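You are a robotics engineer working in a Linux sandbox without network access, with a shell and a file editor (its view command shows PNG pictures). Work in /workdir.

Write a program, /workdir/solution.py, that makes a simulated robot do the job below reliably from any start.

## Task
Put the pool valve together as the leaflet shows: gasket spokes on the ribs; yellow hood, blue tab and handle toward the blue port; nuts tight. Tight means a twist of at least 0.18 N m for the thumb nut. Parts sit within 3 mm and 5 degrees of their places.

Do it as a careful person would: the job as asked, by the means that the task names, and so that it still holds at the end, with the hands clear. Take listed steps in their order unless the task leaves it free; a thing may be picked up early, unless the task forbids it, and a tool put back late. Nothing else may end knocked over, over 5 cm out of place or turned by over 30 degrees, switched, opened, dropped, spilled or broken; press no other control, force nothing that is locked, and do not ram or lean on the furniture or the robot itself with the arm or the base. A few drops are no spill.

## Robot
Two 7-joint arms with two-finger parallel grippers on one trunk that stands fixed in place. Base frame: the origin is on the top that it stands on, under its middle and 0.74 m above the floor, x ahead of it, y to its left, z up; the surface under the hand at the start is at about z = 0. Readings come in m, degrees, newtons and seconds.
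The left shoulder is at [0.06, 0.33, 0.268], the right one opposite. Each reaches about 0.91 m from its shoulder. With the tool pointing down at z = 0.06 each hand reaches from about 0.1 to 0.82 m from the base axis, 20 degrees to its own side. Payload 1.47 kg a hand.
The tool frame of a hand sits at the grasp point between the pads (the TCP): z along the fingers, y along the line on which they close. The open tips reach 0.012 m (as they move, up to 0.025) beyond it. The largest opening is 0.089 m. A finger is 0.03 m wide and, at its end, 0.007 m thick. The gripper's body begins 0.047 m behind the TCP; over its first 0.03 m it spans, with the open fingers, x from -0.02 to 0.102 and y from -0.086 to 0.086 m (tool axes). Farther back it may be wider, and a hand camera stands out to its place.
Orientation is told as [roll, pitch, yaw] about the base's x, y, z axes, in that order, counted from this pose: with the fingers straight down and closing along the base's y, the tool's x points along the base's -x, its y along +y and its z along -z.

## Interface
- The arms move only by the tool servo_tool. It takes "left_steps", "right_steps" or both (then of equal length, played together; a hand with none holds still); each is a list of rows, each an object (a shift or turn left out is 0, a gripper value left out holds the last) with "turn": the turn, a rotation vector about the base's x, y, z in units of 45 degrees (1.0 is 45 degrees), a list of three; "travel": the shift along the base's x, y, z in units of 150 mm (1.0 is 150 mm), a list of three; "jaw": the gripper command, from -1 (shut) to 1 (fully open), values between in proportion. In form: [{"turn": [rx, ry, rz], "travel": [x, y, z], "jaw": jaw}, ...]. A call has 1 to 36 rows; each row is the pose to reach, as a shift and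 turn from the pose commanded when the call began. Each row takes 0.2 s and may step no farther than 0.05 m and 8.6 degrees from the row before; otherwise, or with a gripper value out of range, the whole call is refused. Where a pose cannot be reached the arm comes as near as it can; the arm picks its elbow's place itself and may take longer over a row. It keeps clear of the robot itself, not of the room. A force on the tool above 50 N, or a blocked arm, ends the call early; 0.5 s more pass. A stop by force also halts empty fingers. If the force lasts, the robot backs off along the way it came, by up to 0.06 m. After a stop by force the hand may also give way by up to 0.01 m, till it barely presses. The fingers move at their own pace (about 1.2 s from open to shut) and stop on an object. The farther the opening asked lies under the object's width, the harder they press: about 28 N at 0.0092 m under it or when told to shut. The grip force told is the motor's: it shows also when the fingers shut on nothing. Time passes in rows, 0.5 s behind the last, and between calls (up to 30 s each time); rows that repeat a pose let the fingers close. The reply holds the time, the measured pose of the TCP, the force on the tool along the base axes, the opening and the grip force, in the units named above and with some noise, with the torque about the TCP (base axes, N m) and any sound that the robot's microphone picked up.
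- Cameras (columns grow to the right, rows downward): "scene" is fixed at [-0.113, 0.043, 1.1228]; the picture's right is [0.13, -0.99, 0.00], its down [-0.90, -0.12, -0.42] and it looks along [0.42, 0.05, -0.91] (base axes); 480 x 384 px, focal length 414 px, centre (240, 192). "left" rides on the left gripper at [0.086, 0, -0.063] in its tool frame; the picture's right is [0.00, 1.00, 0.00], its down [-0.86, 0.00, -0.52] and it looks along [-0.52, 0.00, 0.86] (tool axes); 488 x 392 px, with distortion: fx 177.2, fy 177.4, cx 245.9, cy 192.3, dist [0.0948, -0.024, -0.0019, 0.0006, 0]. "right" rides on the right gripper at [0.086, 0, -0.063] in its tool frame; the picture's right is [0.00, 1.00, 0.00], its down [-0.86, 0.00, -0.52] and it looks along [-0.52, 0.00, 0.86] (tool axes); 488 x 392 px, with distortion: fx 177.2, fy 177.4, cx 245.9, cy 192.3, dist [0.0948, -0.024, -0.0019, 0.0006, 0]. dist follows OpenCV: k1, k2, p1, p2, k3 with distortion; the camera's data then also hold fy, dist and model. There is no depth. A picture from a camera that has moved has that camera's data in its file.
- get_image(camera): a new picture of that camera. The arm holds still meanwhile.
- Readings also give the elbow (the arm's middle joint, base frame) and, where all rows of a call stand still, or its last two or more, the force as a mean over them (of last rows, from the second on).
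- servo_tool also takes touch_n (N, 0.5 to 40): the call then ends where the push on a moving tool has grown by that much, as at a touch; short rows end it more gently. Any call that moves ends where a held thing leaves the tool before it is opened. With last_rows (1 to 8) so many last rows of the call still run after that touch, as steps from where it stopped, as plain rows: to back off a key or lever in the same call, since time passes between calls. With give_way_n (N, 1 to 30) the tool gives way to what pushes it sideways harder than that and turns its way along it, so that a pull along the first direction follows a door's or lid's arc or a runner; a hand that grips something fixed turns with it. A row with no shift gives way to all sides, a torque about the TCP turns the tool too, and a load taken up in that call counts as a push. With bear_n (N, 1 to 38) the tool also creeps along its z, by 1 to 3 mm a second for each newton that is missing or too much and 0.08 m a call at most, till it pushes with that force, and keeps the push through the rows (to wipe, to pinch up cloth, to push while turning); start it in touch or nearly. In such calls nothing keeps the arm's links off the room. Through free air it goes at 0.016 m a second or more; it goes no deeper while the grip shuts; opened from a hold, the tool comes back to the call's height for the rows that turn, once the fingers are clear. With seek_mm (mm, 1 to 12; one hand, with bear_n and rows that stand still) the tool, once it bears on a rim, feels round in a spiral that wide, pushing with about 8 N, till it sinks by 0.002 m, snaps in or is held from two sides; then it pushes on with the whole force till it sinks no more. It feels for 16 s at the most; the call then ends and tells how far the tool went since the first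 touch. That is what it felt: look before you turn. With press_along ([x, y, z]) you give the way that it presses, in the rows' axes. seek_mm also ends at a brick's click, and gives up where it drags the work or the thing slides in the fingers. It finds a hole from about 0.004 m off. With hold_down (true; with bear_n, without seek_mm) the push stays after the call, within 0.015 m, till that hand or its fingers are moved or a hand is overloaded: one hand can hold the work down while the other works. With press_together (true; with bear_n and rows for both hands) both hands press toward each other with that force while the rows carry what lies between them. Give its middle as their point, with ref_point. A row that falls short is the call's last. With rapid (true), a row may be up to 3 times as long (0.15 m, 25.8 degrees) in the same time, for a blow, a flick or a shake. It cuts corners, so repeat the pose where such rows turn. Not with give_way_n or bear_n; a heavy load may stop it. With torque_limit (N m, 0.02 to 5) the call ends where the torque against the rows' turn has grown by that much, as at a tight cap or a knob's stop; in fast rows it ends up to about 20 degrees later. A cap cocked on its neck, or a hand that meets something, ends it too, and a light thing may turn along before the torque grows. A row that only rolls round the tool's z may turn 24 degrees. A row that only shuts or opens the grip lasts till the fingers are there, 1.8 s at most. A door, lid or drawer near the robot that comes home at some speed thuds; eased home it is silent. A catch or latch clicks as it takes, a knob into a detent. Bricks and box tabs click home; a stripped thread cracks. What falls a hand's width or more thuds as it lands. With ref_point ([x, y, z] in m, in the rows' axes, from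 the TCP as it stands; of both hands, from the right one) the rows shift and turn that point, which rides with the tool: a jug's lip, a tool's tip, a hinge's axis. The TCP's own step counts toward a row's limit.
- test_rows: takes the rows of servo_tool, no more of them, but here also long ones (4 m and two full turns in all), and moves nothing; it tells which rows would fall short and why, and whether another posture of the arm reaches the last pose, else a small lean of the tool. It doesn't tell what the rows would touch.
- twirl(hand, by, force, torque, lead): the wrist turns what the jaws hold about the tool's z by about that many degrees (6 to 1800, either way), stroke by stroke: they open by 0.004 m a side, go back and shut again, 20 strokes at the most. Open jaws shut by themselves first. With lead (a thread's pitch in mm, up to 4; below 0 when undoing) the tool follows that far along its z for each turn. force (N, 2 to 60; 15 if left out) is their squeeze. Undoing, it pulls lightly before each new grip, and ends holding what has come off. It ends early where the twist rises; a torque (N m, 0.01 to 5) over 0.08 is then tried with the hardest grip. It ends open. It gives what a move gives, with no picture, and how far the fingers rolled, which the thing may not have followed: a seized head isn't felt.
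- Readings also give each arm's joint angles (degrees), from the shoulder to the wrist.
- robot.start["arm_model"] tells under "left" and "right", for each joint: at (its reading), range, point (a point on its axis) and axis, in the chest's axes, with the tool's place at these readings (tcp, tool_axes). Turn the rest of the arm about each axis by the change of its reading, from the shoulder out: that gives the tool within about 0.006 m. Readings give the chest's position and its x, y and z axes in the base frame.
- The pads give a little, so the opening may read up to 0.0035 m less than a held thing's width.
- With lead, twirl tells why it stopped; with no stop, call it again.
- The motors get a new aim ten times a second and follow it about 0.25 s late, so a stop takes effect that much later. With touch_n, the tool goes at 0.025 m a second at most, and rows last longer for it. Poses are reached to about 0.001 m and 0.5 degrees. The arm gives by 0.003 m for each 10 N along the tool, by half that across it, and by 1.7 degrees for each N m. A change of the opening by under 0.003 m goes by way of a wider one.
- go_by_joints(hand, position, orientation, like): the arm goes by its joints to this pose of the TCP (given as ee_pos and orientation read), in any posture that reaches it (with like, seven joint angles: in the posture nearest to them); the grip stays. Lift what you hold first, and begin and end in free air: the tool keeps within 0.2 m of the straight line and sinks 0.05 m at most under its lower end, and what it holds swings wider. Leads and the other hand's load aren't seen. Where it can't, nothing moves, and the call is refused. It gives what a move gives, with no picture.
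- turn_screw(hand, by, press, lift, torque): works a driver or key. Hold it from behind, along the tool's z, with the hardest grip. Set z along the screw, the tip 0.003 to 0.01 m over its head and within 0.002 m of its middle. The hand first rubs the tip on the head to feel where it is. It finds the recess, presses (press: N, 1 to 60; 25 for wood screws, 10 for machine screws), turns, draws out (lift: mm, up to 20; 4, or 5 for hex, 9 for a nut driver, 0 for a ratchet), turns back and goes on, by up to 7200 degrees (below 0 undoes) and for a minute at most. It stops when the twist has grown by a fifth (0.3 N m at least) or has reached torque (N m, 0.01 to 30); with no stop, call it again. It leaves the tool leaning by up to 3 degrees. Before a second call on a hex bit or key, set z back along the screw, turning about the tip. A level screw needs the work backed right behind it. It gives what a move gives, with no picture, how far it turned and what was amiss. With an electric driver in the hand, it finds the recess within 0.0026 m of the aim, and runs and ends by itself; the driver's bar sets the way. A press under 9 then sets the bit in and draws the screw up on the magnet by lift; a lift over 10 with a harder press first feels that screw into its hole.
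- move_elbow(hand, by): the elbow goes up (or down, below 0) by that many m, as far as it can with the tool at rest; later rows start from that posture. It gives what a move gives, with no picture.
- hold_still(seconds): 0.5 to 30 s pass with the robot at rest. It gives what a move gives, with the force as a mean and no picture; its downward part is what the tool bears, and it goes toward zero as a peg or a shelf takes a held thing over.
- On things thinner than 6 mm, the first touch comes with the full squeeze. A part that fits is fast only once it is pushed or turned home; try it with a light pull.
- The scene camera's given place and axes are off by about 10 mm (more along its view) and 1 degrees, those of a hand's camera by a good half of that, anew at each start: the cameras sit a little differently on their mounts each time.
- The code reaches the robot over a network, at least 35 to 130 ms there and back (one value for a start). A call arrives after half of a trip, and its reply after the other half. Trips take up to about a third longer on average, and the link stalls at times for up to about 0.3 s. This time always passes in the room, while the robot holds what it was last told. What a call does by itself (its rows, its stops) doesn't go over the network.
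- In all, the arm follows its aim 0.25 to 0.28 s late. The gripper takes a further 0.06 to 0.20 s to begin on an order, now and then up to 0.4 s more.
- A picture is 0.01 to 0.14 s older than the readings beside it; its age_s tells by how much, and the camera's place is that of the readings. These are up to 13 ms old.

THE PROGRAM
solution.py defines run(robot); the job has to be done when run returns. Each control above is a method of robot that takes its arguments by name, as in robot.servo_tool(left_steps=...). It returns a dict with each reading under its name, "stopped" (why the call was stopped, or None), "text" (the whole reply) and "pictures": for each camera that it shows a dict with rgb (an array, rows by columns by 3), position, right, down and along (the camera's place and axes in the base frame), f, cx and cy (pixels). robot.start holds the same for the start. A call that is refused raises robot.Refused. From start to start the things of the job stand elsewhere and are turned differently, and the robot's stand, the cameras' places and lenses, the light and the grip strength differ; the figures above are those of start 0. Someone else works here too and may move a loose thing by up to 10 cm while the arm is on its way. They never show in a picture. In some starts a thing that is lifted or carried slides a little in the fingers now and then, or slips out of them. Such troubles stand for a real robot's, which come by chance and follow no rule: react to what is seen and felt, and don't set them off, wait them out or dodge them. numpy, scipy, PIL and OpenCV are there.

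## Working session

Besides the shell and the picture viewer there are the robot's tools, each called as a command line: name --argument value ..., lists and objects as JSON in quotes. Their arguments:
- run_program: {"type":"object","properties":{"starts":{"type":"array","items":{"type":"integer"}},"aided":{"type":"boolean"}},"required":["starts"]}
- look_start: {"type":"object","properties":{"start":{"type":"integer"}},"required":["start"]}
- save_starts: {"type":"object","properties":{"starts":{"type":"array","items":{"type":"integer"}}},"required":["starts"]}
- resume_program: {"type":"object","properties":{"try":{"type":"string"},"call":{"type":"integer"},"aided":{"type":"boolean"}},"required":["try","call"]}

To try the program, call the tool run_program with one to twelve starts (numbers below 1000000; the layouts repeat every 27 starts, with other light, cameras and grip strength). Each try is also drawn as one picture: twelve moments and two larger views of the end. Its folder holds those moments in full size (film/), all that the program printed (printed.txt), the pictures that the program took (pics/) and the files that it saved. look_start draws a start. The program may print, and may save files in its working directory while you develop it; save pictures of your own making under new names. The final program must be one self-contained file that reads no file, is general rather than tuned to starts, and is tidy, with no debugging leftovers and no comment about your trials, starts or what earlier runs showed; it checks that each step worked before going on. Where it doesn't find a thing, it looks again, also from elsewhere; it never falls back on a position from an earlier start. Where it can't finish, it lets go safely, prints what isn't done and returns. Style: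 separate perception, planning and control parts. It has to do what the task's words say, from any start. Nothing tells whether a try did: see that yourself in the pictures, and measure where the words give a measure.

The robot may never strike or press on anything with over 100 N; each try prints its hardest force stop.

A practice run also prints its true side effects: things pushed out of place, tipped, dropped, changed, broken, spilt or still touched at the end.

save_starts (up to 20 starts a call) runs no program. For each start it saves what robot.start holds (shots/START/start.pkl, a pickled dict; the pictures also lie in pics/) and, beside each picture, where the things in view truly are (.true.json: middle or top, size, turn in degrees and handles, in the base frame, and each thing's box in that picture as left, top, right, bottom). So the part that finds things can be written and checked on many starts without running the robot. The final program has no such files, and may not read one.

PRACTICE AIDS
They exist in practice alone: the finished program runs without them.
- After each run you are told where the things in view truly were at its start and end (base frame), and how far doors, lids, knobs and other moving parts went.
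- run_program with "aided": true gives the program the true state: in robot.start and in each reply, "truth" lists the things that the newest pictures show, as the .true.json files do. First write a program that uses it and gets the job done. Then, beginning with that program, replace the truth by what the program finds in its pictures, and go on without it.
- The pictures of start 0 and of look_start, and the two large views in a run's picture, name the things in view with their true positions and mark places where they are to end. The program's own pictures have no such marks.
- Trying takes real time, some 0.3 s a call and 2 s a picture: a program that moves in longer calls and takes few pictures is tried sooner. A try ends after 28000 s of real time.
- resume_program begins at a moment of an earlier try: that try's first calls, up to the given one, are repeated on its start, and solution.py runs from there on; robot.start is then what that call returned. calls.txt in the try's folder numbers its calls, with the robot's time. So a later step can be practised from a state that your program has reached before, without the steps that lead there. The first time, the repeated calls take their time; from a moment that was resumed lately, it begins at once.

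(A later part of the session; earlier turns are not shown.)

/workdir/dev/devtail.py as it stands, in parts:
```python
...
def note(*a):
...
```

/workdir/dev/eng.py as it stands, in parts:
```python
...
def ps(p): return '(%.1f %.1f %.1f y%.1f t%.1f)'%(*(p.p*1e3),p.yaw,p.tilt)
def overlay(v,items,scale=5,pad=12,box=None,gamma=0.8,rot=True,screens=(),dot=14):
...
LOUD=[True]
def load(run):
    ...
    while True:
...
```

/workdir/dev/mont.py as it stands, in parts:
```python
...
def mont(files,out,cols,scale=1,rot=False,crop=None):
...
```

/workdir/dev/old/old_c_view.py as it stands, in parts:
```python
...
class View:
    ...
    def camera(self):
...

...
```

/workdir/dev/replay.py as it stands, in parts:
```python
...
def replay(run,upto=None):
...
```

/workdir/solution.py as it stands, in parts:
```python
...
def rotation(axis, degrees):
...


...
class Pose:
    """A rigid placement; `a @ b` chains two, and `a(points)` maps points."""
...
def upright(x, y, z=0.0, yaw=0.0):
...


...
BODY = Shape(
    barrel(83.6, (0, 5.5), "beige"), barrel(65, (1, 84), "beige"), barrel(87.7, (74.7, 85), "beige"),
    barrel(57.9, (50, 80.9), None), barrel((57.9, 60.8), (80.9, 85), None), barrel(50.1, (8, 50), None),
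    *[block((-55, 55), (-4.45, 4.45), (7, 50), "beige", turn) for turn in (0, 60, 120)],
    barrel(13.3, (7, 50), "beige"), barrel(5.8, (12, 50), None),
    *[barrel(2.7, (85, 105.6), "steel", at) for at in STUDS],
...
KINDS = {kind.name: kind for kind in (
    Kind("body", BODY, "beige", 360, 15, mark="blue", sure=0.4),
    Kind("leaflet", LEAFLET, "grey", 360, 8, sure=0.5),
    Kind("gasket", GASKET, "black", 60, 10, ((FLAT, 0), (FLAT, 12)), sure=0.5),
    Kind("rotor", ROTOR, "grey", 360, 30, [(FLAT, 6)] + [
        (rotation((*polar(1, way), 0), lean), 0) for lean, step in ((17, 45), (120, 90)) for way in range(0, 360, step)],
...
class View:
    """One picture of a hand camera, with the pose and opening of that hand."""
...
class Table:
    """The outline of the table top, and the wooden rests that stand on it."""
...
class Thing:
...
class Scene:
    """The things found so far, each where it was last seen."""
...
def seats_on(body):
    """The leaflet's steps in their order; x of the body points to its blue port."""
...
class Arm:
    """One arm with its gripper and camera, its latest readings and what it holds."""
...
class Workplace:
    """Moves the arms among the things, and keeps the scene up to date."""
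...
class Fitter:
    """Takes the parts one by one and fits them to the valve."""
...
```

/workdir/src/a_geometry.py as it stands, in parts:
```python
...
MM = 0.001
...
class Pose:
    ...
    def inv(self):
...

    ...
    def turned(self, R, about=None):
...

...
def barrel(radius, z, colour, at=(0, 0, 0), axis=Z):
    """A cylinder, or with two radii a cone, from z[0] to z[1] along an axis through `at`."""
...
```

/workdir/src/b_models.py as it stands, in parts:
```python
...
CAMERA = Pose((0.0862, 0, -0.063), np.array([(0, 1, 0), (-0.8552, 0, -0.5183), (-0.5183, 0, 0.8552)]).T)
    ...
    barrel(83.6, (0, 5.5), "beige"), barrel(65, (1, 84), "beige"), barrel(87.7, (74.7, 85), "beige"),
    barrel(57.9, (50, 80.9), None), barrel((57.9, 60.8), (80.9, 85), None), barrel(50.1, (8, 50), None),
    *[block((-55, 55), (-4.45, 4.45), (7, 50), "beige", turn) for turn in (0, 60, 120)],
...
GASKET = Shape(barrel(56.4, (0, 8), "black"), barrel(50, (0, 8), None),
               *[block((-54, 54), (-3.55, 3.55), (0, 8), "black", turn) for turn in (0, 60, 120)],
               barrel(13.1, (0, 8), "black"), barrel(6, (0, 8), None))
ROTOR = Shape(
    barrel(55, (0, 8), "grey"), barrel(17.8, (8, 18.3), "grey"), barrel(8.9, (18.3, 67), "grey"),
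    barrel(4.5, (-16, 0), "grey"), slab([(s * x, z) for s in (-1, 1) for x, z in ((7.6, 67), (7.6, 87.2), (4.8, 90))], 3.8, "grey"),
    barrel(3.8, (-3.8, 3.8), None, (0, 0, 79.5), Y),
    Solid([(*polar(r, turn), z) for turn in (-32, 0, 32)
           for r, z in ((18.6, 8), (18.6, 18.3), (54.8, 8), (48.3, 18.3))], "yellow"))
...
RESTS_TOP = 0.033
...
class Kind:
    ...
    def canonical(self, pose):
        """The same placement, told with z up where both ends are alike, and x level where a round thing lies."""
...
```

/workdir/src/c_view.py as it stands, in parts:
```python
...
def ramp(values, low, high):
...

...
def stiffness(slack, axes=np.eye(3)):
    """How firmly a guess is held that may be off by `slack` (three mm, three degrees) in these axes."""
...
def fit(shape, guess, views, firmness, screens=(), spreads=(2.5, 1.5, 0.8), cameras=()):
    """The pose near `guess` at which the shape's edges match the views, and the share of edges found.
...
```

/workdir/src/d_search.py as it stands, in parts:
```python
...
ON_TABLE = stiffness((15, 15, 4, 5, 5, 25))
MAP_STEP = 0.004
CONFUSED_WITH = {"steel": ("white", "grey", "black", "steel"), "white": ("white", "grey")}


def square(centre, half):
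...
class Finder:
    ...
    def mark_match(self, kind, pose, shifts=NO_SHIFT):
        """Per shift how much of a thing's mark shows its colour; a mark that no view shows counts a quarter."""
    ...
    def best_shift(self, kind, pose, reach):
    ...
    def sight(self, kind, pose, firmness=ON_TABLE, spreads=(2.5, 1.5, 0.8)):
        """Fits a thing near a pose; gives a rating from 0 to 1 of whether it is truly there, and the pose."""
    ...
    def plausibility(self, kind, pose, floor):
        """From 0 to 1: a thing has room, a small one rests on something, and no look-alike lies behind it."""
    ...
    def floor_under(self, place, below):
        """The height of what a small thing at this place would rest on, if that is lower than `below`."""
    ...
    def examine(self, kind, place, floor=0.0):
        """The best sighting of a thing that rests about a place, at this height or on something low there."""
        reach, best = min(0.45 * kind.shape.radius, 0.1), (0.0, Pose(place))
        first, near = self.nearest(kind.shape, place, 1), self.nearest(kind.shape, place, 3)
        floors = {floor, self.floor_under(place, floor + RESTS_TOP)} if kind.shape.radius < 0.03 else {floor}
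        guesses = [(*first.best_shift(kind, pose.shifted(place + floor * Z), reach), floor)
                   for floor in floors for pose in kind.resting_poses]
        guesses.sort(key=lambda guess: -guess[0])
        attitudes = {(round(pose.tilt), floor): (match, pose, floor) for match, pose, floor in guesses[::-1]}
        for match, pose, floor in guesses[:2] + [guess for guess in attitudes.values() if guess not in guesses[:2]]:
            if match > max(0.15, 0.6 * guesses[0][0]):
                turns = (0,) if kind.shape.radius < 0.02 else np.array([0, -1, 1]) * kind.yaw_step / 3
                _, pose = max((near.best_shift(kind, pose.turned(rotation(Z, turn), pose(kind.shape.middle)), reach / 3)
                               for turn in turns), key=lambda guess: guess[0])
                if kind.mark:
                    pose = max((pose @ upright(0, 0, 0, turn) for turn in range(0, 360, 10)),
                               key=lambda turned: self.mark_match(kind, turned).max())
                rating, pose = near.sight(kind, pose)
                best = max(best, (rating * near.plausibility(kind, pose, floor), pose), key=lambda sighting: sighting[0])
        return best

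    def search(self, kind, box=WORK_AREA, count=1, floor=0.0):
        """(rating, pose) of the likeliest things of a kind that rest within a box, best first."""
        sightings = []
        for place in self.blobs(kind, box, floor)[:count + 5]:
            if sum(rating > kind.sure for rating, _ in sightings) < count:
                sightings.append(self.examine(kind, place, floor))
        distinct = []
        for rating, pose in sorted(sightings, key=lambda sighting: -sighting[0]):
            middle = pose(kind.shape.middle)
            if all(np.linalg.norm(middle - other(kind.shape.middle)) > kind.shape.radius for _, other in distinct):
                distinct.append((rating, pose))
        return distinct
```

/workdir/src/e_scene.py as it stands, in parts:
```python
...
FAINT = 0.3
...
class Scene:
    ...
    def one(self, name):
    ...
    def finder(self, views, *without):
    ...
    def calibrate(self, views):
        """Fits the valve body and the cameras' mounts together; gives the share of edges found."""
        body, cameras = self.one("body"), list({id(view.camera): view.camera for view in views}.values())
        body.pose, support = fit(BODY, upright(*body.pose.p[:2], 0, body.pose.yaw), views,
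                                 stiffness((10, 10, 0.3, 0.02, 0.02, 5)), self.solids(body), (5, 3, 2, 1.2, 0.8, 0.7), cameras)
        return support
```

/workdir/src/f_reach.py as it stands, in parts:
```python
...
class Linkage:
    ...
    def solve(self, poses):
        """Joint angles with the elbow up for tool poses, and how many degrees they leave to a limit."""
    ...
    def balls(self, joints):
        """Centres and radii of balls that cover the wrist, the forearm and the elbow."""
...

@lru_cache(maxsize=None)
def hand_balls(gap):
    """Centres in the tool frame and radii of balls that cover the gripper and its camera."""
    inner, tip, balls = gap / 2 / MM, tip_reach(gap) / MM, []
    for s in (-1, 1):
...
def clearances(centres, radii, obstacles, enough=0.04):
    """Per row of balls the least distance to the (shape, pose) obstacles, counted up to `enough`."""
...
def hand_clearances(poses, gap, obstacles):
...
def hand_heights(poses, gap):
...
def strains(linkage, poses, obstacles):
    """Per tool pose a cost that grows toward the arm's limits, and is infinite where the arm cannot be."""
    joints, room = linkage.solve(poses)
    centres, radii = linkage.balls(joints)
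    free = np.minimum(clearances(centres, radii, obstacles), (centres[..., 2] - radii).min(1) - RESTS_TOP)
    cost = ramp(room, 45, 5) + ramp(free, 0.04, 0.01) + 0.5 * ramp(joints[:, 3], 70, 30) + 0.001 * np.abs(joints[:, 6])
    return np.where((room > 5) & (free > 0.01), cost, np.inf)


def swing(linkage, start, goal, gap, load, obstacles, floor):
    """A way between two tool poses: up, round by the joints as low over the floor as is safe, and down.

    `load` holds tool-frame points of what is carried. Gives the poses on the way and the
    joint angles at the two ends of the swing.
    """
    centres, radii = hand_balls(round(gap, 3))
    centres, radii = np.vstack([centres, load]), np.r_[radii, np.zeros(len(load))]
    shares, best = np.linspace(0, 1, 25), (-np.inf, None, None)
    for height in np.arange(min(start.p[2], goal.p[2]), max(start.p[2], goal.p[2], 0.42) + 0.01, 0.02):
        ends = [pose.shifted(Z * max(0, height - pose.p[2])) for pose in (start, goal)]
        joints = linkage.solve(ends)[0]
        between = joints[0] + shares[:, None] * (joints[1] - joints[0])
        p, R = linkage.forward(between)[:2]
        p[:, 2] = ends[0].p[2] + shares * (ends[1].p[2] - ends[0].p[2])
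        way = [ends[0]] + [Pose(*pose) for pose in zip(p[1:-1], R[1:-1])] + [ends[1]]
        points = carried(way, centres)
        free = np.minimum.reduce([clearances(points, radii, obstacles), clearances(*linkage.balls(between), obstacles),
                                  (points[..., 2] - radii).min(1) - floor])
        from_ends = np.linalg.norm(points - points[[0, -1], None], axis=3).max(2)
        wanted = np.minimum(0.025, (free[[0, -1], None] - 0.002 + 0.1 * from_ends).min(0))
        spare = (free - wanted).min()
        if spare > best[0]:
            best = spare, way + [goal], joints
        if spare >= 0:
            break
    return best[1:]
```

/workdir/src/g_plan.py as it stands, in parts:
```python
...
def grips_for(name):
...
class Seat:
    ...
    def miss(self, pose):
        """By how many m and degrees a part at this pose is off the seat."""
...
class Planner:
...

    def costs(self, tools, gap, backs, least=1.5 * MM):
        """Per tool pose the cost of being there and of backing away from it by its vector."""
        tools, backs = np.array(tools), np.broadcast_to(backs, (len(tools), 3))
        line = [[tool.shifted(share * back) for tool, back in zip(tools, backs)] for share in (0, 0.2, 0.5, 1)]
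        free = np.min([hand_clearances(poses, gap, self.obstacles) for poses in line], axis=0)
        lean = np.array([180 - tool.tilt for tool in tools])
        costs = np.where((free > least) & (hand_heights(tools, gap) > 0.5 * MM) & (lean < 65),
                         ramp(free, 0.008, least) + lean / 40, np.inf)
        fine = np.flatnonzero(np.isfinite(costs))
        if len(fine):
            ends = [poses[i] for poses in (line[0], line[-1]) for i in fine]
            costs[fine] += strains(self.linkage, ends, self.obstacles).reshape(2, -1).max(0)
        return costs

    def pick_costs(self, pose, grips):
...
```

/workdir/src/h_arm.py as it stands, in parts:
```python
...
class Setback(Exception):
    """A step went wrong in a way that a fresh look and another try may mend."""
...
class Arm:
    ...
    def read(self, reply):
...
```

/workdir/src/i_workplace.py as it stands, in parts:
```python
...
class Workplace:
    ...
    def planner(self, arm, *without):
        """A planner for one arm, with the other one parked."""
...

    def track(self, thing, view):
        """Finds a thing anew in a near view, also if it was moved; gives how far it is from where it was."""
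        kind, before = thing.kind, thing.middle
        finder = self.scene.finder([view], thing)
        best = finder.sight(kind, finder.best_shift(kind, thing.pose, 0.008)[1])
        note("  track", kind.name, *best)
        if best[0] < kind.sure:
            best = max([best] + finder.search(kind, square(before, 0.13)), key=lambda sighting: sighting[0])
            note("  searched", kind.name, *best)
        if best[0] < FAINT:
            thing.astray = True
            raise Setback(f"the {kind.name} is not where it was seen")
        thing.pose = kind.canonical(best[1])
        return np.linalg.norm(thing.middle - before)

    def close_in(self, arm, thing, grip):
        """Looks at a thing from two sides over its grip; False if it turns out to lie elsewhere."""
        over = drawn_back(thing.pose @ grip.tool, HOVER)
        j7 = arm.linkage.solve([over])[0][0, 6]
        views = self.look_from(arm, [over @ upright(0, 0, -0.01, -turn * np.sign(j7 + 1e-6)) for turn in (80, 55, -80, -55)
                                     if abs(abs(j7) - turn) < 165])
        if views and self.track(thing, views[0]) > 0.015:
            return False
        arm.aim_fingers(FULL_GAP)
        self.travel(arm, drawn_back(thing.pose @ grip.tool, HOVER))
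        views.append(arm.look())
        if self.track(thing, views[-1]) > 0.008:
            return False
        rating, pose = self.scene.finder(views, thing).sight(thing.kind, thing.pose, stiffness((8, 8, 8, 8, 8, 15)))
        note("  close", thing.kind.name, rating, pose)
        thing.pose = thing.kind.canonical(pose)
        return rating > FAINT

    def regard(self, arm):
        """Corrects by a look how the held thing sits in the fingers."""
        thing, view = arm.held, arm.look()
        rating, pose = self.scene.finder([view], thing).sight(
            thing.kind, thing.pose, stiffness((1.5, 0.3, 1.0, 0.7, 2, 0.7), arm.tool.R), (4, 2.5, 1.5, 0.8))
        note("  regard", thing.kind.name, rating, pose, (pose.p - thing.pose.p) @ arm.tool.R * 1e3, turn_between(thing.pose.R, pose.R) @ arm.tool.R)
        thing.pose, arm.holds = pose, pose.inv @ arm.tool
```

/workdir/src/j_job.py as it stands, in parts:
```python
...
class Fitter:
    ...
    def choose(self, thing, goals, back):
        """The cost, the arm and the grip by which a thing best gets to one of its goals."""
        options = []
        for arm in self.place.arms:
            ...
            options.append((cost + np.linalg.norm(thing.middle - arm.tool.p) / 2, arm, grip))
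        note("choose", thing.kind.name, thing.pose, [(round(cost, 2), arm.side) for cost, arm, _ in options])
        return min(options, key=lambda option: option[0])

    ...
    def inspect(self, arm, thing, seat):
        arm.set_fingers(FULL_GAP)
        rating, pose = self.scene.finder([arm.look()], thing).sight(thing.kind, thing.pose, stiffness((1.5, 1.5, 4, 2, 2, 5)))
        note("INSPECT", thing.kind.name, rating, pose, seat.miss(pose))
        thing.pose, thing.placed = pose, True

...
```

```bash
cd /workdir; python3 - <<'EOF'
p='src/g_plan.py'; s=open(p).read()
s=s.replace("ramp(free, 0.008, least)","ramp(free, least + 0.007, least)").replace("least=1.5 * MM","least=0.8 * MM")
open(p,'w').write(s)
p='src/b_models.py'; s=open(p).read()
s=s.replace("barrel(57.9, (50, 80.9), None), barrel((57.9, 60.8), (80.9, 85), None),","barrel(57.9, (50, 120), None), barrel((57.9, 60.8), (80.9, 85), None),")
open(p,'w').write(s)
p='src/j_job.py'; s=open(p).read()
s=s.replace("(round(cost, 2), arm.side)","(round(float(cost), 2), arm.side)")
open(p,'w').write(s)
EOF
cd dev; cat > t6.py <<'EOF'
from replay import *
LOUD[0]=False
F,R=replay('009_start0')
arm=F.place.arms[0]; th=F.scene.one('gasket'); P=F.place.planner(arm,th); G=grips_for('gasket')[::3]
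tools=[th.pose@g.tool for g in G]
print(P.pick_costs(th.pose,G))
for o in P.obstacles:
    c=hand_clearances(tools,G[0].opening,[o])*1e3
    if c.min()<30: print(ps(o[1]),c)
print(hand_heights(tools,0.015)*1e3); q,room=arm.linkage.solve(tools); print(np.c_[q,room].round()[:4]); print(clearances(*arm.linkage.balls(q),P.obstacles)*1e3)
EOF
python3 t6.py 2>&1 | tail -12
```

```text
OUT call 18: servo_tool but logged hold_still
Traceback (most recent call last):
  File "/workdir/dev/t6.py", line 4, in <module>
    arm=F.place.arms[0]; th=F.scene.one('gasket'); P=F.place.planner(arm,th); G=grips_for('gasket')[::3]
                            ~~~~~~~~~~~^^^^^^^^^^
  File "/workdir/src/e_scene.py", line 31, in one
    return self.all(name)[0]
           ~~~~~~~~~~~~~~^^^
IndexError: list index out of range
```

```bash
cd /workdir; cat >> dev/devtail.py <<'EOF'
def _save_state(F, name):
    sc = F.scene
    pickle.dump(dict(things=[(t.kind.name, t.pose.p, t.pose.R, t.placed) for t in sc.things], table=dict(vars(sc.table)),
                     cams=[(a.camera.mount.p, a.camera.mount.R, a.camera.table_tint) for a in F.place.arms],
                     model=F.robot.start['arm_model']), open(name, 'wb'))
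def _load_state(F, name):
    S = pickle.load(open(name, 'rb')); sc = F.scene
    for n, p, R, placed in S['things']:
        t = Thing(KINDS[n], Pose(p, R)); t.placed = placed; sc.things.append(t)
    sc.table = Table.__new__(Table); vars(sc.table).update(S['table'])
    for a, (p, R, tint) in zip(F.place.arms, S['cams']): a.camera.mount, a.camera.table_tint = Pose(p, R), tint
_fit_part = Fitter.fit_part
def _fit_part_saving(F, seat):
    done = sum(t.placed for t in F.scene.things)
    index = [np.allclose(s.pose.p, seat.pose.p) for s in seats_on(F.scene.one('body').pose)].index(True)
    if index < done and globals().get('RESUME'): return
    if index >= globals().get('STOP_AT', 99): raise SystemError('stop')
    _save_state(F, 'state_%d.pkl' % F.robot._n); note('STEP', index, seat.kind.name, 'after call', F.robot._n)
    _fit_part(F, seat)
Fitter.fit_part = _fit_part_saving
if globals().get('RESUME'):
    _init = Fitter.__init__
    def _init2(F, robot):
        robot.start = dict(robot.start); robot.start.setdefault('arm_model', pickle.load(open(RESUME, 'rb'))['model'])
        robot._n = int(RESUME.split('_')[-1][:-4])
        _init(F, robot); _load_state(F, RESUME)
    Fitter.__init__ = _init2; Workplace.survey = lambda s: None
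EOF
cat > dev/build.py <<'EOF'
import glob,sys,re
src=''.join(open(f).read()+'\n' for f in sorted(glob.glob('/workdir/src/[a-z]_*.py')))
if 'final' in sys.argv:
    import ast
    lines=src.split('\n'); drop=set()
    for n in ast.walk(ast.parse(src)):
        if isinstance(n,ast.Expr) and isinstance(n.value,ast.Call) and getattr(n.value.func,'id','')=='note': drop|=set(range(n.lineno-1,n.end_lineno))
    src='\n'.join(l for i,l in enumerate(lines) if i not in drop).rstrip()+'\n'
else:
    for extra in sys.argv[1:]:
        if extra.startswith('resume='):
            run,call=extra[7:].split(':'); src+='RESUME=%r\n'%glob.glob(f'/workdir/runs/{run}*/state_{call}.pkl')[0]
        elif extra.startswith('stop='): src+='STOP_AT=%s\n'%extra[5:]
        else: src+=open(extra).read()
    src+=open('/workdir/dev/devtail.py').read()
compile(src,'solution.py','exec'); open('/workdir/solution.py','w').write(src); print(len(src.split('\n')),'lines')
EOF
cat >> dev/eng.py <<'EOF'
def state(run,call):
    """A Fitter with the saved state, its arms as after that call, and the log."""
    L=load(run); S=pickle.load(open(glob.glob(f'/workdir/runs/{run}*/state_{call}.pkl')[0],'rb'))
    class R: start=dict(L[0][2],arm_model=S['model'])
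    F=Fitter(R); sc=F.scene
    for n,p,Rm,placed in S['things']:
        t=Thing(KINDS[n],Pose(p,Rm)); t.placed=placed; sc.things.append(t)
    sc.table=Table.__new__(Table); vars(sc.table).update(S['table'])
    for a,(p,Rm,tint) in zip(F.place.arms,S['cams']): a.camera.mount,a.camera.table_tint=Pose(p,Rm),tint
    return F,L
def view_at(F,L,n,first=0):
    nm,kw,r=L[n-first]; a=F.place.arms[kw['camera']=='right']; a.read(L[n-first-1][2])
    v=View(r['pictures'][a.side],a.camera,a.tool,a.gap); v.truth=r.get('truth'); return v
EOF
cd dev; cat > t6.py <<'EOF'
from eng import *
r=pickle.load(open('/workdir/shots/0/start.pkl','rb'))
class R: start=r
arm=Arm(R,'left'); pose=Pose((.2645,.2931,.0126),rotation(Z,21.7)); G=grips_for('gasket')[::3]
O=Scene([arm.linkage.shoulder]).fixtures+[(BODY,upright(.34,.1,0,-90))]
tools=[pose@g.tool for g in G]
for o in O:
    c=hand_clearances(tools,G[0].opening,[o])*1e3
    if c.min()<30: print(ps(o[1]),c)
print(hand_heights(tools,0.015)*1e3); q,room=arm.linkage.solve(tools); print(np.c_[q,room].round()[:4]); print(clearances(*arm.linkage.balls(q),O)*1e3)
EOF
python3 t6.py 2>&1 | tail -12
```

```text
(340.0 100.0 0.0 y-90.0 t0.0) [40.   40.   40.   40.   31.89 40.   40.   40.   33.41 12.48 38.21 13.45]
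[13.65 13.65 13.65 13.65 13.65 13.65 13.65 13.65 13.65 13.65 13.65 13.65]
[[   6.  -22.    0.  176.   -0.   26. -152.    5.]
 [   6.  -22.    0.  176.   -0.   26.   28.    5.]
 [   2.  -30.    0.  181.   -0.   29.  -96.    0.]
 [   2.  -30.    0.  181.   -0.   29.   84.    0.]]
[-16.34 -16.37 -23.71 -23.69  -9.03  -9.01  -9.74  -9.76 -23.44 -23.43 -15.38 -15.35]
```

```bash
cd /workdir; python3 - <<'EOF'
p='src/f_reach.py'; s=open(p).read()
s=s.replace('''

@lru_cache(maxsize=None)
def hand_balls''','''
    def clearances(self, joints, obstacles):
        """Per posture the arm's least distance to the table and to the obstacles other than its own base."""
        centres, radii = self.balls(joints)
        foreign = [(shape, pose) for shape, pose in obstacles if np.linalg.norm((pose.p - self.shoulder)[:2]) > 0.01]
        return np.minimum(clearances(centres, radii, foreign), (centres[..., 2] - radii).min(1) - RESTS_TOP)


@lru_cache(maxsize=None)
def hand_balls''')
s=s.replace('''    centres, radii = linkage.balls(joints)
    free = np.minimum(clearances(centres, radii, obstacles), (centres[..., 2] - radii).min(1) - RESTS_TOP)
''','''    free = linkage.clearances(joints, obstacles)
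''')
s=s.replace("clearances(*linkage.balls(between), obstacles),","linkage.clearances(between, obstacles),")
open(p,'w').write(s)
EOF
python3 dev/build.py
```

```text
1611 lines
```

run_program --starts '[0]' --aided true

```text
start 0: the program ran to its end; ended at 145 s after 85 calls; force stops 0; side effects: valve rotor is still touched; picture: runs/010_start0/film.png
truly, at the start (base frame, m): spoked gasket middle [0.263, 0.294, 0.016], turned -37.0 degrees; thrust washer middle [0.22, 0.024, 0.003], turned 65.0 degrees; valve spring middle [0.468, 0.414, 0.012], turned 89.0 degrees; valve cover middle [0.236, -0.152, 0.021], turned 110.0 degrees; valve handle middle [0.47, 0.216, 0.013], turned -53.0 degrees; handle pin middle [0.429, -0.166, 0.018], turned -118.0 degrees; thumb nut middle [0.409, -0.441, 0.009], turned -94.0 degrees; thumb nut middle [0.525, -0.242, 0.009], turned 28.0 degrees; thumb nut middle [0.442, -0.358, 0.009], turned 146.0 degrees; thumb nut middle [0.291, -0.344, 0.009], turned -170.0 degrees; leaflet middle [0.676, 0.046, 0.133], turned -86.0 degrees; pin holder middle [0.429, -0.166, 0.009], turned -118.0 degrees; handle rest middle [0.48, -0.074, 0.017], turned -90.0 degrees
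truly, at the end (base frame, m): spoked gasket middle [0.339, 0.1, 0.054], turned -90.0 degrees; valve rotor middle [0.214, 0.503, 0.052], turned 79.0 degrees; thrust washer middle [0.22, 0.024, 0.003], turned 65.0 degrees; valve spring middle [0.468, 0.414, 0.012], turned 89.0 degrees; valve cover middle [0.236, -0.152, 0.021], turned 110.0 degrees; valve handle middle [0.47, 0.216, 0.013], turned -53.0 degrees; handle pin middle [0.429, -0.166, 0.018], turned -118.0 degrees; thumb nut middle [0.409, -0.441, 0.009], turned -94.0 degrees; thumb nut middle [0.525, -0.242, 0.009], turned 28.0 degrees; thumb nut middle [0.442, -0.358, 0.009], turned 146.0 degrees; thumb nut middle [0.291, -0.344, 0.009], turned -170.0 degrees; rotor rest middle [0.301, 0.486, 0.011], turned -89.0 degrees; gasket rest middle [0.303, 0.317, 0.006], turned -112.0 degrees; pin holder middle [0.429, -0.166, 0.009], turned -118.0 degrees
Traceback (most recent call last):
  File "solution.py", line 1581, in run
    try: _run(_Recorder(robot))
         ~~~~^^^^^^^^^^^^^^^^^^
  File "solution.py", line 1535, in run
    Fitter(robot).assemble()
    ~~~~~~~~~~~~~~~~~~~~~~^^
  File "solution.py", line 1531, in assemble
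    self.fit_part(seat)
    ~~~~~~~~~~~~~^^^^^^
  File "solution.py", line 1602, in _fit_part_saving
    _fit_part(F, seat)
    ~~~~~~~~~^^^^^^^^^
  File "solution.py", line 1518, in fit_part
    self.pick(arm, thing, grip)
    ~~~~~~~~~^^^^^^^^^^^^^^^^^^
  File "solution.py", line 1466, in pick
    raise Setback(f"the fingers missed the {thing.kind.name}")
<run_path>.Setback: the fingers missed the rotor

END clock 145 real 187
```

```bash
cd /workdir; sed -n '/calibrated/,$p' runs/010_start0/notes.txt | grep -v "picture\|stock" | cut -c1-260 | head -90
```

```text
  67.0 calibrated 0.4847 (340.1 100.0 -0.6 y-90.0 t0.0) 
  67.0 STEP 0 gasket after call 45 
  67.0 choose gasket (262.4 300.8 2.3 y21.3 t3.7) [(3.54, 'left'), (1.47, 'right')] | err [-0.5  7.  -9.7] true y-37 t7
  88.4 travel left (185.2 546.5 300.0 y60.0 t175.0) [0.0003 0.3244] [-30. -55. -18. 146. -17.  83.  20.] [-60. -51.  -0. 146.  -0.  80.  -0.] None 
  93.6 travel right (261.9 276.8 110.0 y1.3 t176.3) [0.0022 0.2845] [ 50.  48.  34.  72. -24.  70.  82.] [71. 42.  0. 72.  1. 69. 70.] None 
  94.7   track gasket 0.7558 (262.3 293.3 10.4 y22.3 t7.2) | err [-0.5 -0.3 -1.6] true y-37 t7
  98.4 travel right (263.5 274.8 109.4 y82.7 t172.8) [0.0023 0.33  ] [ 45.  55.  46.  66. -36.  80.   6.] [ 71.  47.   0.  67.   1.  73. -12.] None 
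  99.5   track gasket 0.7942 (262.7 292.9 11.0 y22.4 t7.3) | err [-0.1 -0.6 -1.1] true y-37 t7
  99.5   close gasket 0.7718 (262.7 293.1 11.2 y22.4 t7.2) | err [-0.1 -0.4 -0.9] true y-37 t7
 106.4   settled [ 0.0003 -0.0004 -0.0003] [0.1053 0.0664 0.0767] 
 107.5   at grip [-0.3902 -0.2242  0.1542] None 
 109.1   clasp gasket 0.0069 0.0071 [-0.06  0.07 -0.07] 
 113.4 travel right (313.9 84.8 144.8 y29.6 t179.9) [0.0006 0.3365] [ 12.  13.  49. 120. -13.  52.  38.] [ 59.   6.  -0. 118.  -0.  55.  29.] None 
 114.5   regard gasket 0.9171 (340.3 100.6 117.3 y-29.9 t0.4) [ 0.3711 -0.0329  0.4823] [-0.1269 -0.0582  0.2331] | err [ 0.4  0.7 -0.7] true y-90 t0
 118.5   settled [-0.0006 -0.0001  0.0005] [ 0.082  -0.24    0.0305] 
 121.3    call 69 servo_tool stopped in row 2 (right hand): the force on the tool changed by as much as was asked; the commanded pose now lies on the row's line, as far along as the tool got [] 
 121.3   insert -0.0005282 [-0.8384  0.0999 -0.5282] [ 0.  -0.2  1.5] stopped in row 2 (right hand): the force on the tool changed by as much as was asked; the commanded pose now lies on the row's line, as far along as the tool got 
 128.0 INSPECT gasket 0.8047 (340.1 100.0 53.0 y-29.4 t1.7) (np.float64(0.00359101054412962), np.float64(1.7830233071409574)) | err [ 1. -0.  3.] true y-90 t0
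 128.0 STEP 1 rotor after call 74 
 128.0 choose rotor (222.0 499.4 20.2 y72.9 t3.5) [(1.46, 'left'), (5.25, 'right')] 
 131.7 travel right (301.5 -394.7 300.0 y-15.0 t175.0) [0.0014 0.3236] [-21. -51.   4. 146.   3.  80.  -4.] [-15. -51.  -0. 146.   0.  80.  -0.] None 
 135.4 travel left (211.3 500.8 194.8 y17.9 t176.5) [0.0007 0.2559] [-47. -53.  -4. 164.  -0.  68. -31.] [-51. -53.  -0. 164.   3.  68. -34.] None 
 136.5   track rotor 0.6907 (221.1 498.9 14.5 y76.2 t4.5) | err [ 5.2 -4.3 -0.6] true y79 t16
 139.1 travel left (208.2 497.9 178.8 y76.2 t175.5) [0.0006 0.3155] [-61. -56.   9. 167.  12.  66.  16.] [-51. -56.  -1. 168.   3.  65.  23.] None 
 140.2   track rotor 0.7097 (222.6 498.9 18.0 y78.8 t4.8) | err [ 6.6 -3.5  2.9] true y79 t16
 140.2   close rotor 0.6778 (222.4 498.7 17.4 y78.5 t5.4) | err [ 6.  -3.5  2.2] true y79 t16
 144.7    call 85 servo_tool stopped in row 2 (left hand): the force on the tool changed by as much as was asked; the commanded pose now lies on the row's line, as far along as the tool got [] 
 144.7   at grip [-0.89  0.3  16.97] stopped in row 2 (left hand): the force on the tool changed by as much as was asked; the commanded pose now lies on the row's line, as far along as the tool got 
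Traceback (most recent call last):
  File "solution.py", line 1581, in run
    try: _run(_Recorder(robot))
         ~~~~^^^^^^^^^^^^^^^^^^
  File "solution.py", line 1535, in run
    Fitter(robot).assemble()
    ~~~~~~~~~~~~~~~~~~~~~~^^
  File "solution.py", line 1531, in assemble
    self.fit_part(seat)
    ~~~~~~~~~~~~~^^^^^^
  File "solution.py", line 1602, in _fit_part_saving
    _fit_part(F, seat)
    ~~~~~~~~~^^^^^^^^^
  File "solution.py", line 1518, in fit_part
    self.pick(arm, thing, grip)
    ~~~~~~~~~^^^^^^^^^^^^^^^^^^
  File "solution.py", line 1466, in pick
    raise Setback(f"the fingers missed the {thing.kind.name}")
<run_path>.Setback: the fingers missed the rotor
 144.7 END real 187.3 cpu 17.8 
```

```bash
cd /workdir; grep -n "picture\|travel" runs/010_start0/notes.txt | head -40 | cut -c1-120 | awk '{printf "%s | ", $0} END {print ""}' | tr -s ' ' | sed 's/travel//g; s/\[[^]]*\]//g; s/\[[^|]*|/|/g' | cut -c1-1800; grep stock runs/010_start0/notes.txt | cut -c1-150; cd dev; cat > t6.py <<'EOF'
from eng import *
F,L=state('010_start0',74)
pics=[i for i,(n,k,r) in enumerate(L) if n=='get_image']
V=[view_at(F,L,i) for i in pics]; print(pics)
for a in F.place.arms: m=CAMERA.inv@a.camera.mount; print(m.p*1e3,Rotation.from_matrix(m.R).as_rotvec(True))
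b=F.scene.one('body')
mont([overlay(v,[(BODY,b.pose)],390,dot=10) for v in V[4:12]],'/tmp/a.png',4)
EOF
python3 t6.py
```

```text
1: 4.6  left (406.6 130.0 300.0 y-30.0 t175.0)                                             | 70: 140.2 picture 83 left | 
  24.1 stock leaflet 0.71 (676.8 45.8 -3.6 y-86.1 t2.6) 
  24.1 stock body 0.63 (341.3 100.0 -0.3 y-90.8 t1.0) 
  67.0 stock cover 0.79 (239.2 -159.1 -0.3 y109.8 t0.2) | err [ 0.4  0.3 -0.8] true y110 t0
  67.0 stock rotor 0.49 (222.0 499.4 20.2 y72.9 t3.5) 
  67.0 stock gasket 0.5 (262.4 300.8 2.3 y21.3 t3.7) | err [-0.5  7.  -9.7] true y-37 t7
  67.0 stock handle 0.9 (439.2 250.9 11.8 y-52.8 t89.4) | err [ 0.3  0.3 -1.7] true y-53 t90
  67.0 stock nut 0.76 (410.2 -438.5 1.3 y6.9 t6.0) | err [1.  1.7 0.8] true y-94 t0
  67.0 stock nut 0.74 (442.2 -358.4 0.1 y-10.1 t3.5) | err [-0.3 -0.2 -0.4] true y146 t0
  67.0 stock nut 0.72 (525.0 -241.4 0.8 y-5.5 t3.9) | err [-0.5  0.4  0.2] true y28 t0
  67.0 stock nut 0.54 (290.2 -341.4 2.0 y-2.8 t7.9) | err [0.  1.7 1.4] true y-170 t0
  67.0 stock washer 0.81 (220.0 23.5 -0.1 y-3.0 t6.4) | err [ 0.3 -0.3 -0.1] true y65 t0
  67.0 stock spring 0.77 (467.2 413.4 -0.6 y6.5 t1.8) | err [-0.5 -0.4 -0.6] true y89 t0
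  67.0 stock pin 0.61 (422.9 -162.0 17.1 y62.1 t88.7) | err [ 0.8  0.3 -0.8] true y-118 t90
[3, 6, 12, 15, 19, 22, 25, 28, 34, 39, 42, 45, 50, 53, 64, 74, 80, 83]
[-3.47  2.66  4.1 ] [-0.37  0.59 -0.54]
[ 4.78  3.83 -7.4 ] [ 0.7   0.3  -0.07]
```

View /tmp/a.png

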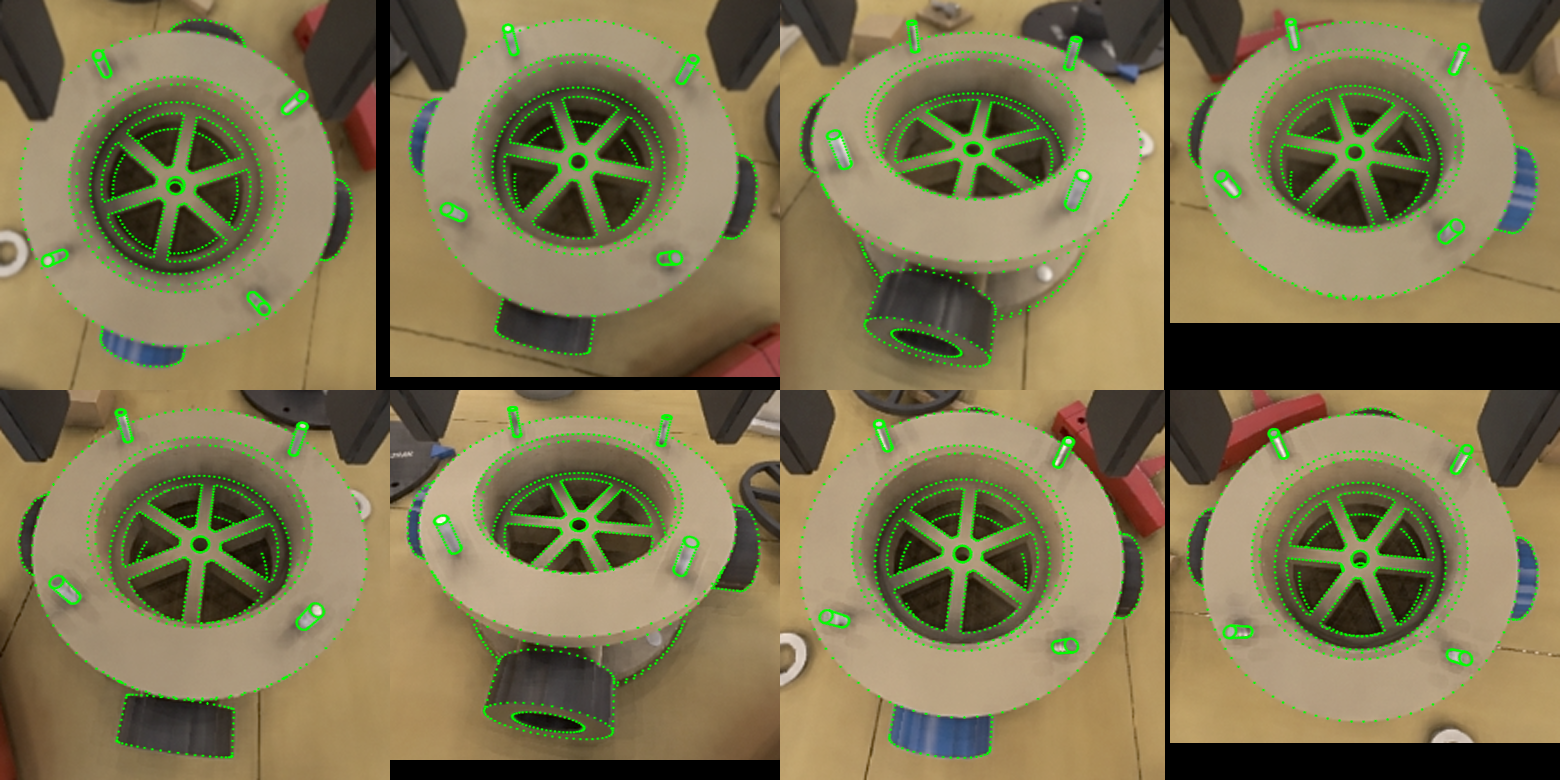

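```bash
cd /workdir; python3 - <<'EOF'
p='src/d_search.py'; s=open(p).read()
a=s.index("        guesses.sort(key"); b=s.index("    def search(")
s=s[:a]+'''        guesses.sort(key=lambda guess: -guess[0])
        tried = []
        for match, pose, floor in guesses:
            stance = np.r_[pose.R[:, 2], pose.p[2] / 0.03, pose.R[:, 0] * (kind.shape.radius > 0.1) / 2]
            if match < max(0.15, 0.7 * guesses[0][0]) or len(tried) > 8 or any(np.allclose(stance, s, atol=0.1) for s in tried):
                continue
            tried.append(stance)
            turns = (0,) if kind.shape.radius < 0.02 else np.array([0, -1, 1]) * kind.yaw_step / 3
            _, pose = max((near.best_shift(kind, pose.turned(rotation(Z, turn), pose(kind.shape.middle)), reach / 3)
                           for turn in turns), key=lambda guess: guess[0])
            if kind.mark:
                pose = max((pose @ upright(0, 0, 0, turn) for turn in range(0, 360, 10)),
                           key=lambda turned: self.mark_match(kind, turned).max())
            rating, pose = near.sight(kind, pose)
            note("      tried", kind.name, match, rating, pose) if globals().get("DEBUG") else 0
            best = max(best, (rating * near.plausibility(kind, pose, floor), pose), key=lambda sighting: sighting[0])
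        return best

'''+s[b:]
open(p,'w').write(s)
p='src/e_scene.py'; s=open(p).read()
s=s.replace("stiffness((10, 10, 0.3, 0.02, 0.02, 5))","stiffness((10, 10, 0.02, 0.01, 0.01, 5))")
open(p,'w').write(s)
EOF
cd dev; cat > t6.py <<'EOF'
import eng
from eng import *
eng.DEBUG=1
F,L=state('010_start0',74)
V=[view_at(F,L,i) for i in (80,83)]; th=F.scene.one('rotor')
print([t for t in V[0].truth if 'rotor' in t['name']][0])
for vs in (V[:1],V):
    t=time.process_time(); r,p=F.scene.finder(vs,th).examine(th.kind,th.middle*(1,1,0)); print(r,ps(p),p(ROTOR.middle)*1e3,time.process_time()-t)
    print(fit(ROTOR,p,vs,ON_TABLE,spreads=(0.8,))[1],fit(ROTOR,Pose((.2224,.4987,.0174),th.pose.R),vs,ON_TABLE)[1])
mont([overlay(v,[(ROTOR,p)],500,dot=10) for v in V],'/tmp/a.png',2)
EOF
python3 t6.py
```

```text
{'name': 'valve rotor', 'centre': [0.213, 0.503, 0.052], 'size': [0.11, 0.11, 0.106], 'yaw': 79.0, 'tilt': 16, 'foot_top_z': [-0.016, 0.12]}
      tried rotor 0.8841 0.6279 (222.0 498.3 10.2 y88.9 t16.6)
      tried rotor 0.8582 0.7214 (222.7 499.8 15.7 y79.1 t16.0)
      tried rotor 0.8559 0.9151 (222.2 499.0 13.3 y79.4 t16.1)
      tried rotor 0.8472 0.6603 (222.6 499.5 11.9 y88.2 t16.3)
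      tried rotor 0.847 0.6008 (220.6 500.2 13.5 y80.5 t17.1)
      tried rotor 0.843 0.6198 (220.7 501.1 18.1 y79.8 t2.6)
      tried rotor 0.8195 0.6304 (223.5 499.0 12.8 y91.0 t17.7)
      tried rotor 0.7565 0.5897 (225.2 501.1 17.3 y80.8 t14.1)
      tried rotor 0.6975 0.5865 (226.5 500.1 16.6 y82.3 t16.1)
0.9151035713633605 (222.2 499.0 13.3 y79.4 t16.1) [212.59 502.4   48.85] 1.1915274180000002
0.4768898298785624 0.25378959012148655
      tried rotor 0.8687 0.6518 (221.1 500.9 20.6 y80.2 t1.2)
      tried rotor 0.8628 0.789 (222.8 498.7 14.8 y79.5 t16.9)
      tried rotor 0.8547 0.6687 (223.7 498.7 12.6 y89.0 t16.8)
      tried rotor 0.8504 0.5818 (225.2 499.3 14.0 y91.6 t18.2)
      tried rotor 0.8437 0.6734 (222.5 499.1 15.6 y80.3 t17.4)
      tried rotor 0.8357 0.5505 (223.5 498.9 14.8 y86.5 t16.9)
      tried rotor 0.8351 0.6157 (223.8 499.5 15.0 y91.9 t17.1)
      tried rotor 0.8013 0.5698 (224.4 501.2 15.4 y79.9 t14.4)
      tried rotor 0.7439 0.6036 (225.7 500.8 16.7 y81.5 t15.4)
0.7890157876319146 (222.8 498.7 14.8 y79.5 t16.9) [212.43 501.37  50.16] 1.3622393350000002
0.35599741689872433 0.23095944642347402
```

View /tmp/a.png

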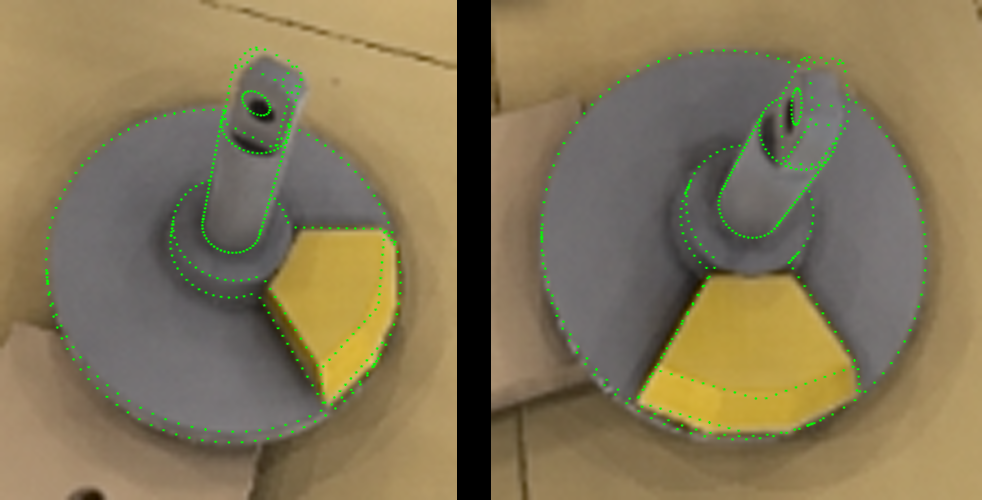

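```bash
cd /workdir/dev; cat > t6.py <<'EOF'
import eng
from eng import *
F,L=state('010_start0',74)
C=[view_at(F,L,i) for i in (19,22,25,28,34,39,42,45)]
for t in F.scene.things:
    if t.kind.name=='gasket': t.pose=upright(.263,.294,.012)
print(F.scene.calibrate(C),ps(F.scene.one('body').pose))
for a in F.place.arms: m=CAMERA.inv@a.camera.mount; print(m.p*1e3,Rotation.from_matrix(m.R).as_rotvec(True))
V=[view_at(F,L,i) for i in (80,83)]; th=F.scene.one('rotor')
fd=F.scene.finder(V,th)
r,p=fd.examine(th.kind,th.middle*(1,1,0)); print(r,ps(p),p(ROTOR.middle)*1e3)
for sp in ((2.5,1.5,.8),(5,3,2,1.2,.8),(6,4,3,2,1.5,1,.8),(4,4,2,2,1,1)):
    q,s=fit(ROTOR,p,V,stiffness((8,8,8,8,8,15)),spreads=sp); print(sp,s,ps(q),q(ROTOR.middle)*1e3)
mont([overlay(v,[(ROTOR,q)],500,dot=10) for v in V],'/tmp/a.png',2)
V=[view_at(F,L,i) for i in (50,53)]
q,s=fit(GASKET,Pose((.2627,.2931,.0112),rotation(Z,22.4)),V,stiffness((8,8,8,8,8,15)),spreads=(6,4,3,2,1.5,1,.8)); print(s,ps(q),q(GASKET.middle)*1e3)
EOF
python3 t6.py
```

```text
0.47869607465341274 (340.1 100.0 -0.0 y-89.9 t0.0)
[-3.71  3.23  3.61] [-0.28  0.65 -0.57]
[ 4.75  4.56 -7.89] [ 0.83  0.31 -0.11]
0.7968784386356864 (222.8 498.7 15.0 y79.5 t16.7) [212.6  501.55  50.46]
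(2.5, 1.5, 0.8) 0.4307174323270242 (222.9 498.9 15.4 y79.3 t16.2) [213.17 502.41  50.88]
(5, 3, 2, 1.2, 0.8) 0.44570520298081445 (222.9 499.0 15.4 y79.3 t16.1) [213.26 502.49  50.95]
(6, 4, 3, 2, 1.5, 1, 0.8) 0.4594189524420804 (222.9 499.1 15.5 y79.3 t16.0) [213.3  502.55  51.04]
(4, 4, 2, 2, 1, 1) 0.5049776414984972 (222.9 499.0 15.4 y79.3 t16.1) [213.25 502.49  50.94]
0.5387263211632659 (262.7 293.2 11.8 y22.4 t7.2) [262.92 293.62  15.74]
```

View /tmp/a.png

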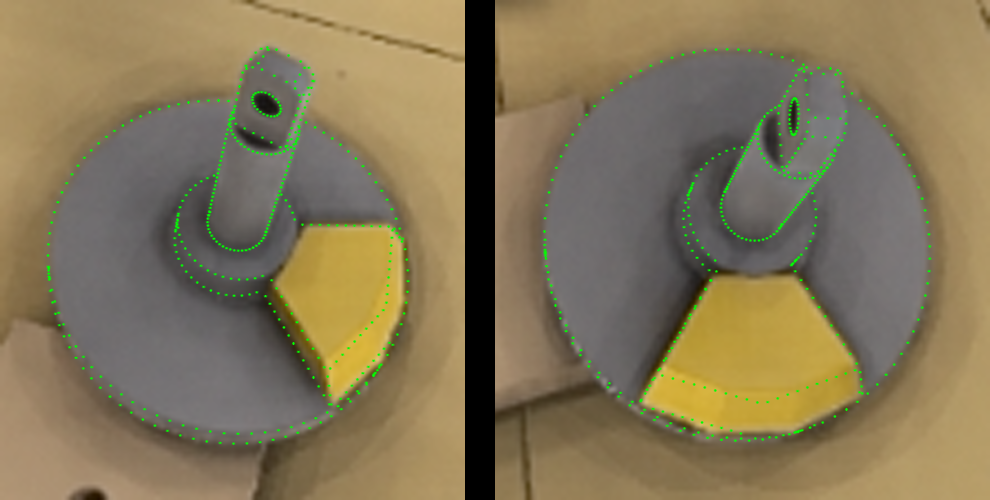

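```bash
cd /workdir; python3 - <<'EOF'
p='src/d_search.py'; s=open(p).read()
s=s.replace('''            note("      tried", kind.name, match, rating, pose) if globals().get("DEBUG") else 0
''','')
s=s.replace('''MAP_STEP = 0.004
''','''MAP_STEP = 0.004
THOROUGH = (5, 3.5, 2.5, 2, 1.5, 1, 0.8)
''')
s=s.replace('''    def search(self''','''    def follow(self, kind, pose, doubtful):
        """The best sighting of a thing last seen at a pose; if that is doubtful, every way of resting is tried."""
        place = pose(kind.shape.middle) * (1, 1, 0)
        floor = max(0.0, pose(kind.shape.corners)[:, 2].min() - 0.002)
        rating, pose = self.sight(kind, self.best_shift(kind, pose, 0.008)[1], spreads=THOROUGH)
        sightings = [(rating * self.plausibility(kind, pose, self.floor_under(place, floor + 0.008)), pose)]
        if doubtful or sightings[0][0] < kind.sure:
            sightings.append(self.examine(kind, place, floor * (floor > RESTS_TOP)))
        if max(rating for rating, _ in sightings) < kind.sure:
            sightings += self.search(kind, square(place, 0.13))
        return max(sightings, key=lambda sighting: sighting[0])

    def search(self''')
open(p,'w').write(s)
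p='src/i_workplace.py'; s=open(p).read()
a=s.index("    def track("); b=s.index("    def close_in(")
s=s[:a]+'''    def track(self, thing, views, doubtful):
        """Finds a thing anew in near views, also if it was moved; gives how far it is from where it was."""
        kind, before = thing.kind, thing.middle
        rating, pose = self.scene.finder(views, thing).follow(kind, thing.pose, doubtful)
        note("  track", kind.name, rating, pose)
        if rating < FAINT:
            thing.astray = True
            raise Setback(f"the {kind.name} is not where it was seen")
        thing.pose = kind.canonical(pose)
        return np.linalg.norm(thing.middle - before)

'''+s[b:]
s=s.replace("self.track(thing, views[0]) > 0.015","self.track(thing, views, True) > 0.015")
s=s.replace("self.track(thing, views[-1]) > 0.008","self.track(thing, views[-1:], len(views) < 2) > 0.008")
s=s.replace("stiffness((8, 8, 8, 8, 8, 15)))","stiffness((8, 8, 8, 8, 8, 15)), THOROUGH)")
s=s.replace("arm.tool.R), (4, 2.5, 1.5, 0.8))","arm.tool.R), THOROUGH)")
open(p,'w').write(s)
p='src/j_job.py'; s=open(p).read()
s=s.replace("pose, seat.miss(pose))","pose, np.array(seat.miss(pose)))")
open(p,'w').write(s)
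EOF
python3 dev/build.py resume=010_start0:74
```

```text
1624 lines
```

resume_program --try "010_start0" --call 74 --aided true

```text
start 0: the program ran to its end; ended at 276 s after 88 calls; force stops 0; side effects: valve cover is still touched; picture: runs/011_start0/film.png
truly, at the start (base frame, m): spoked gasket middle [0.263, 0.294, 0.016], turned -37.0 degrees; thrust washer middle [0.22, 0.024, 0.003], turned 65.0 degrees; valve spring middle [0.468, 0.414, 0.012], turned 89.0 degrees; valve cover middle [0.236, -0.152, 0.021], turned 110.0 degrees; valve handle middle [0.47, 0.216, 0.013], turned -53.0 degrees; handle pin middle [0.429, -0.166, 0.018], turned -118.0 degrees; thumb nut middle [0.409, -0.441, 0.009], turned -94.0 degrees; thumb nut middle [0.525, -0.242, 0.009], turned 28.0 degrees; thumb nut middle [0.442, -0.358, 0.009], turned 146.0 degrees; thumb nut middle [0.291, -0.344, 0.009], turned -170.0 degrees; leaflet middle [0.676, 0.046, 0.133], turned -86.0 degrees; pin holder middle [0.429, -0.166, 0.009], turned -118.0 degrees; handle rest middle [0.48, -0.074, 0.017], turned -90.0 degrees
truly, at the end (base frame, m): valve rotor middle [0.341, 0.1, 0.097], turned -90.0 degrees; valve spring middle [0.341, 0.099, 0.096], turned 30.0 degrees; valve cover middle [0.236, -0.152, 0.021], turned 110.0 degrees; valve handle middle [0.47, 0.216, 0.013], turned -53.0 degrees; handle pin middle [0.429, -0.166, 0.018], turned -118.0 degrees; thumb nut middle [0.409, -0.441, 0.009], turned -94.0 degrees; thumb nut middle [0.525, -0.242, 0.009], turned 28.0 degrees; thumb nut middle [0.442, -0.358, 0.009], turned 146.0 degrees; thumb nut middle [0.291, -0.344, 0.009], turned -170.0 degrees; pin holder middle [0.429, -0.166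, 0.009], turned -118.0 degrees; handle rest middle [0.48, -0.074, 0.017], turned -90.0 degrees
Traceback (most recent call last):
  File "solution.py", line 1594, in run
    try: _run(_Recorder(robot))
         ~~~~^^^^^^^^^^^^^^^^^^
  File "solution.py", line 1547, in run
    Fitter(robot).assemble()
    ~~~~~~~~~~~~~~~~~~~~~~^^
  File "solution.py", line 1543, in assemble
    self.fit_part(seat)
    ~~~~~~~~~~~~~^^^^^^
  File "solution.py", line 1615, in _fit_part_saving
    _fit_part(F, seat)
    ~~~~~~~~~^^^^^^^^^
  File "solution.py", line 1530, in fit_part
    self.pick(arm, thing, grip)
    ~~~~~~~~~^^^^^^^^^^^^^^^^^^
  File "solution.py", line 1478, in pick
    raise Setback(f"the fingers missed the {thing.kind.name}")
<run_path>.Setback: the fingers missed the cover

END clock 276 real 206
```

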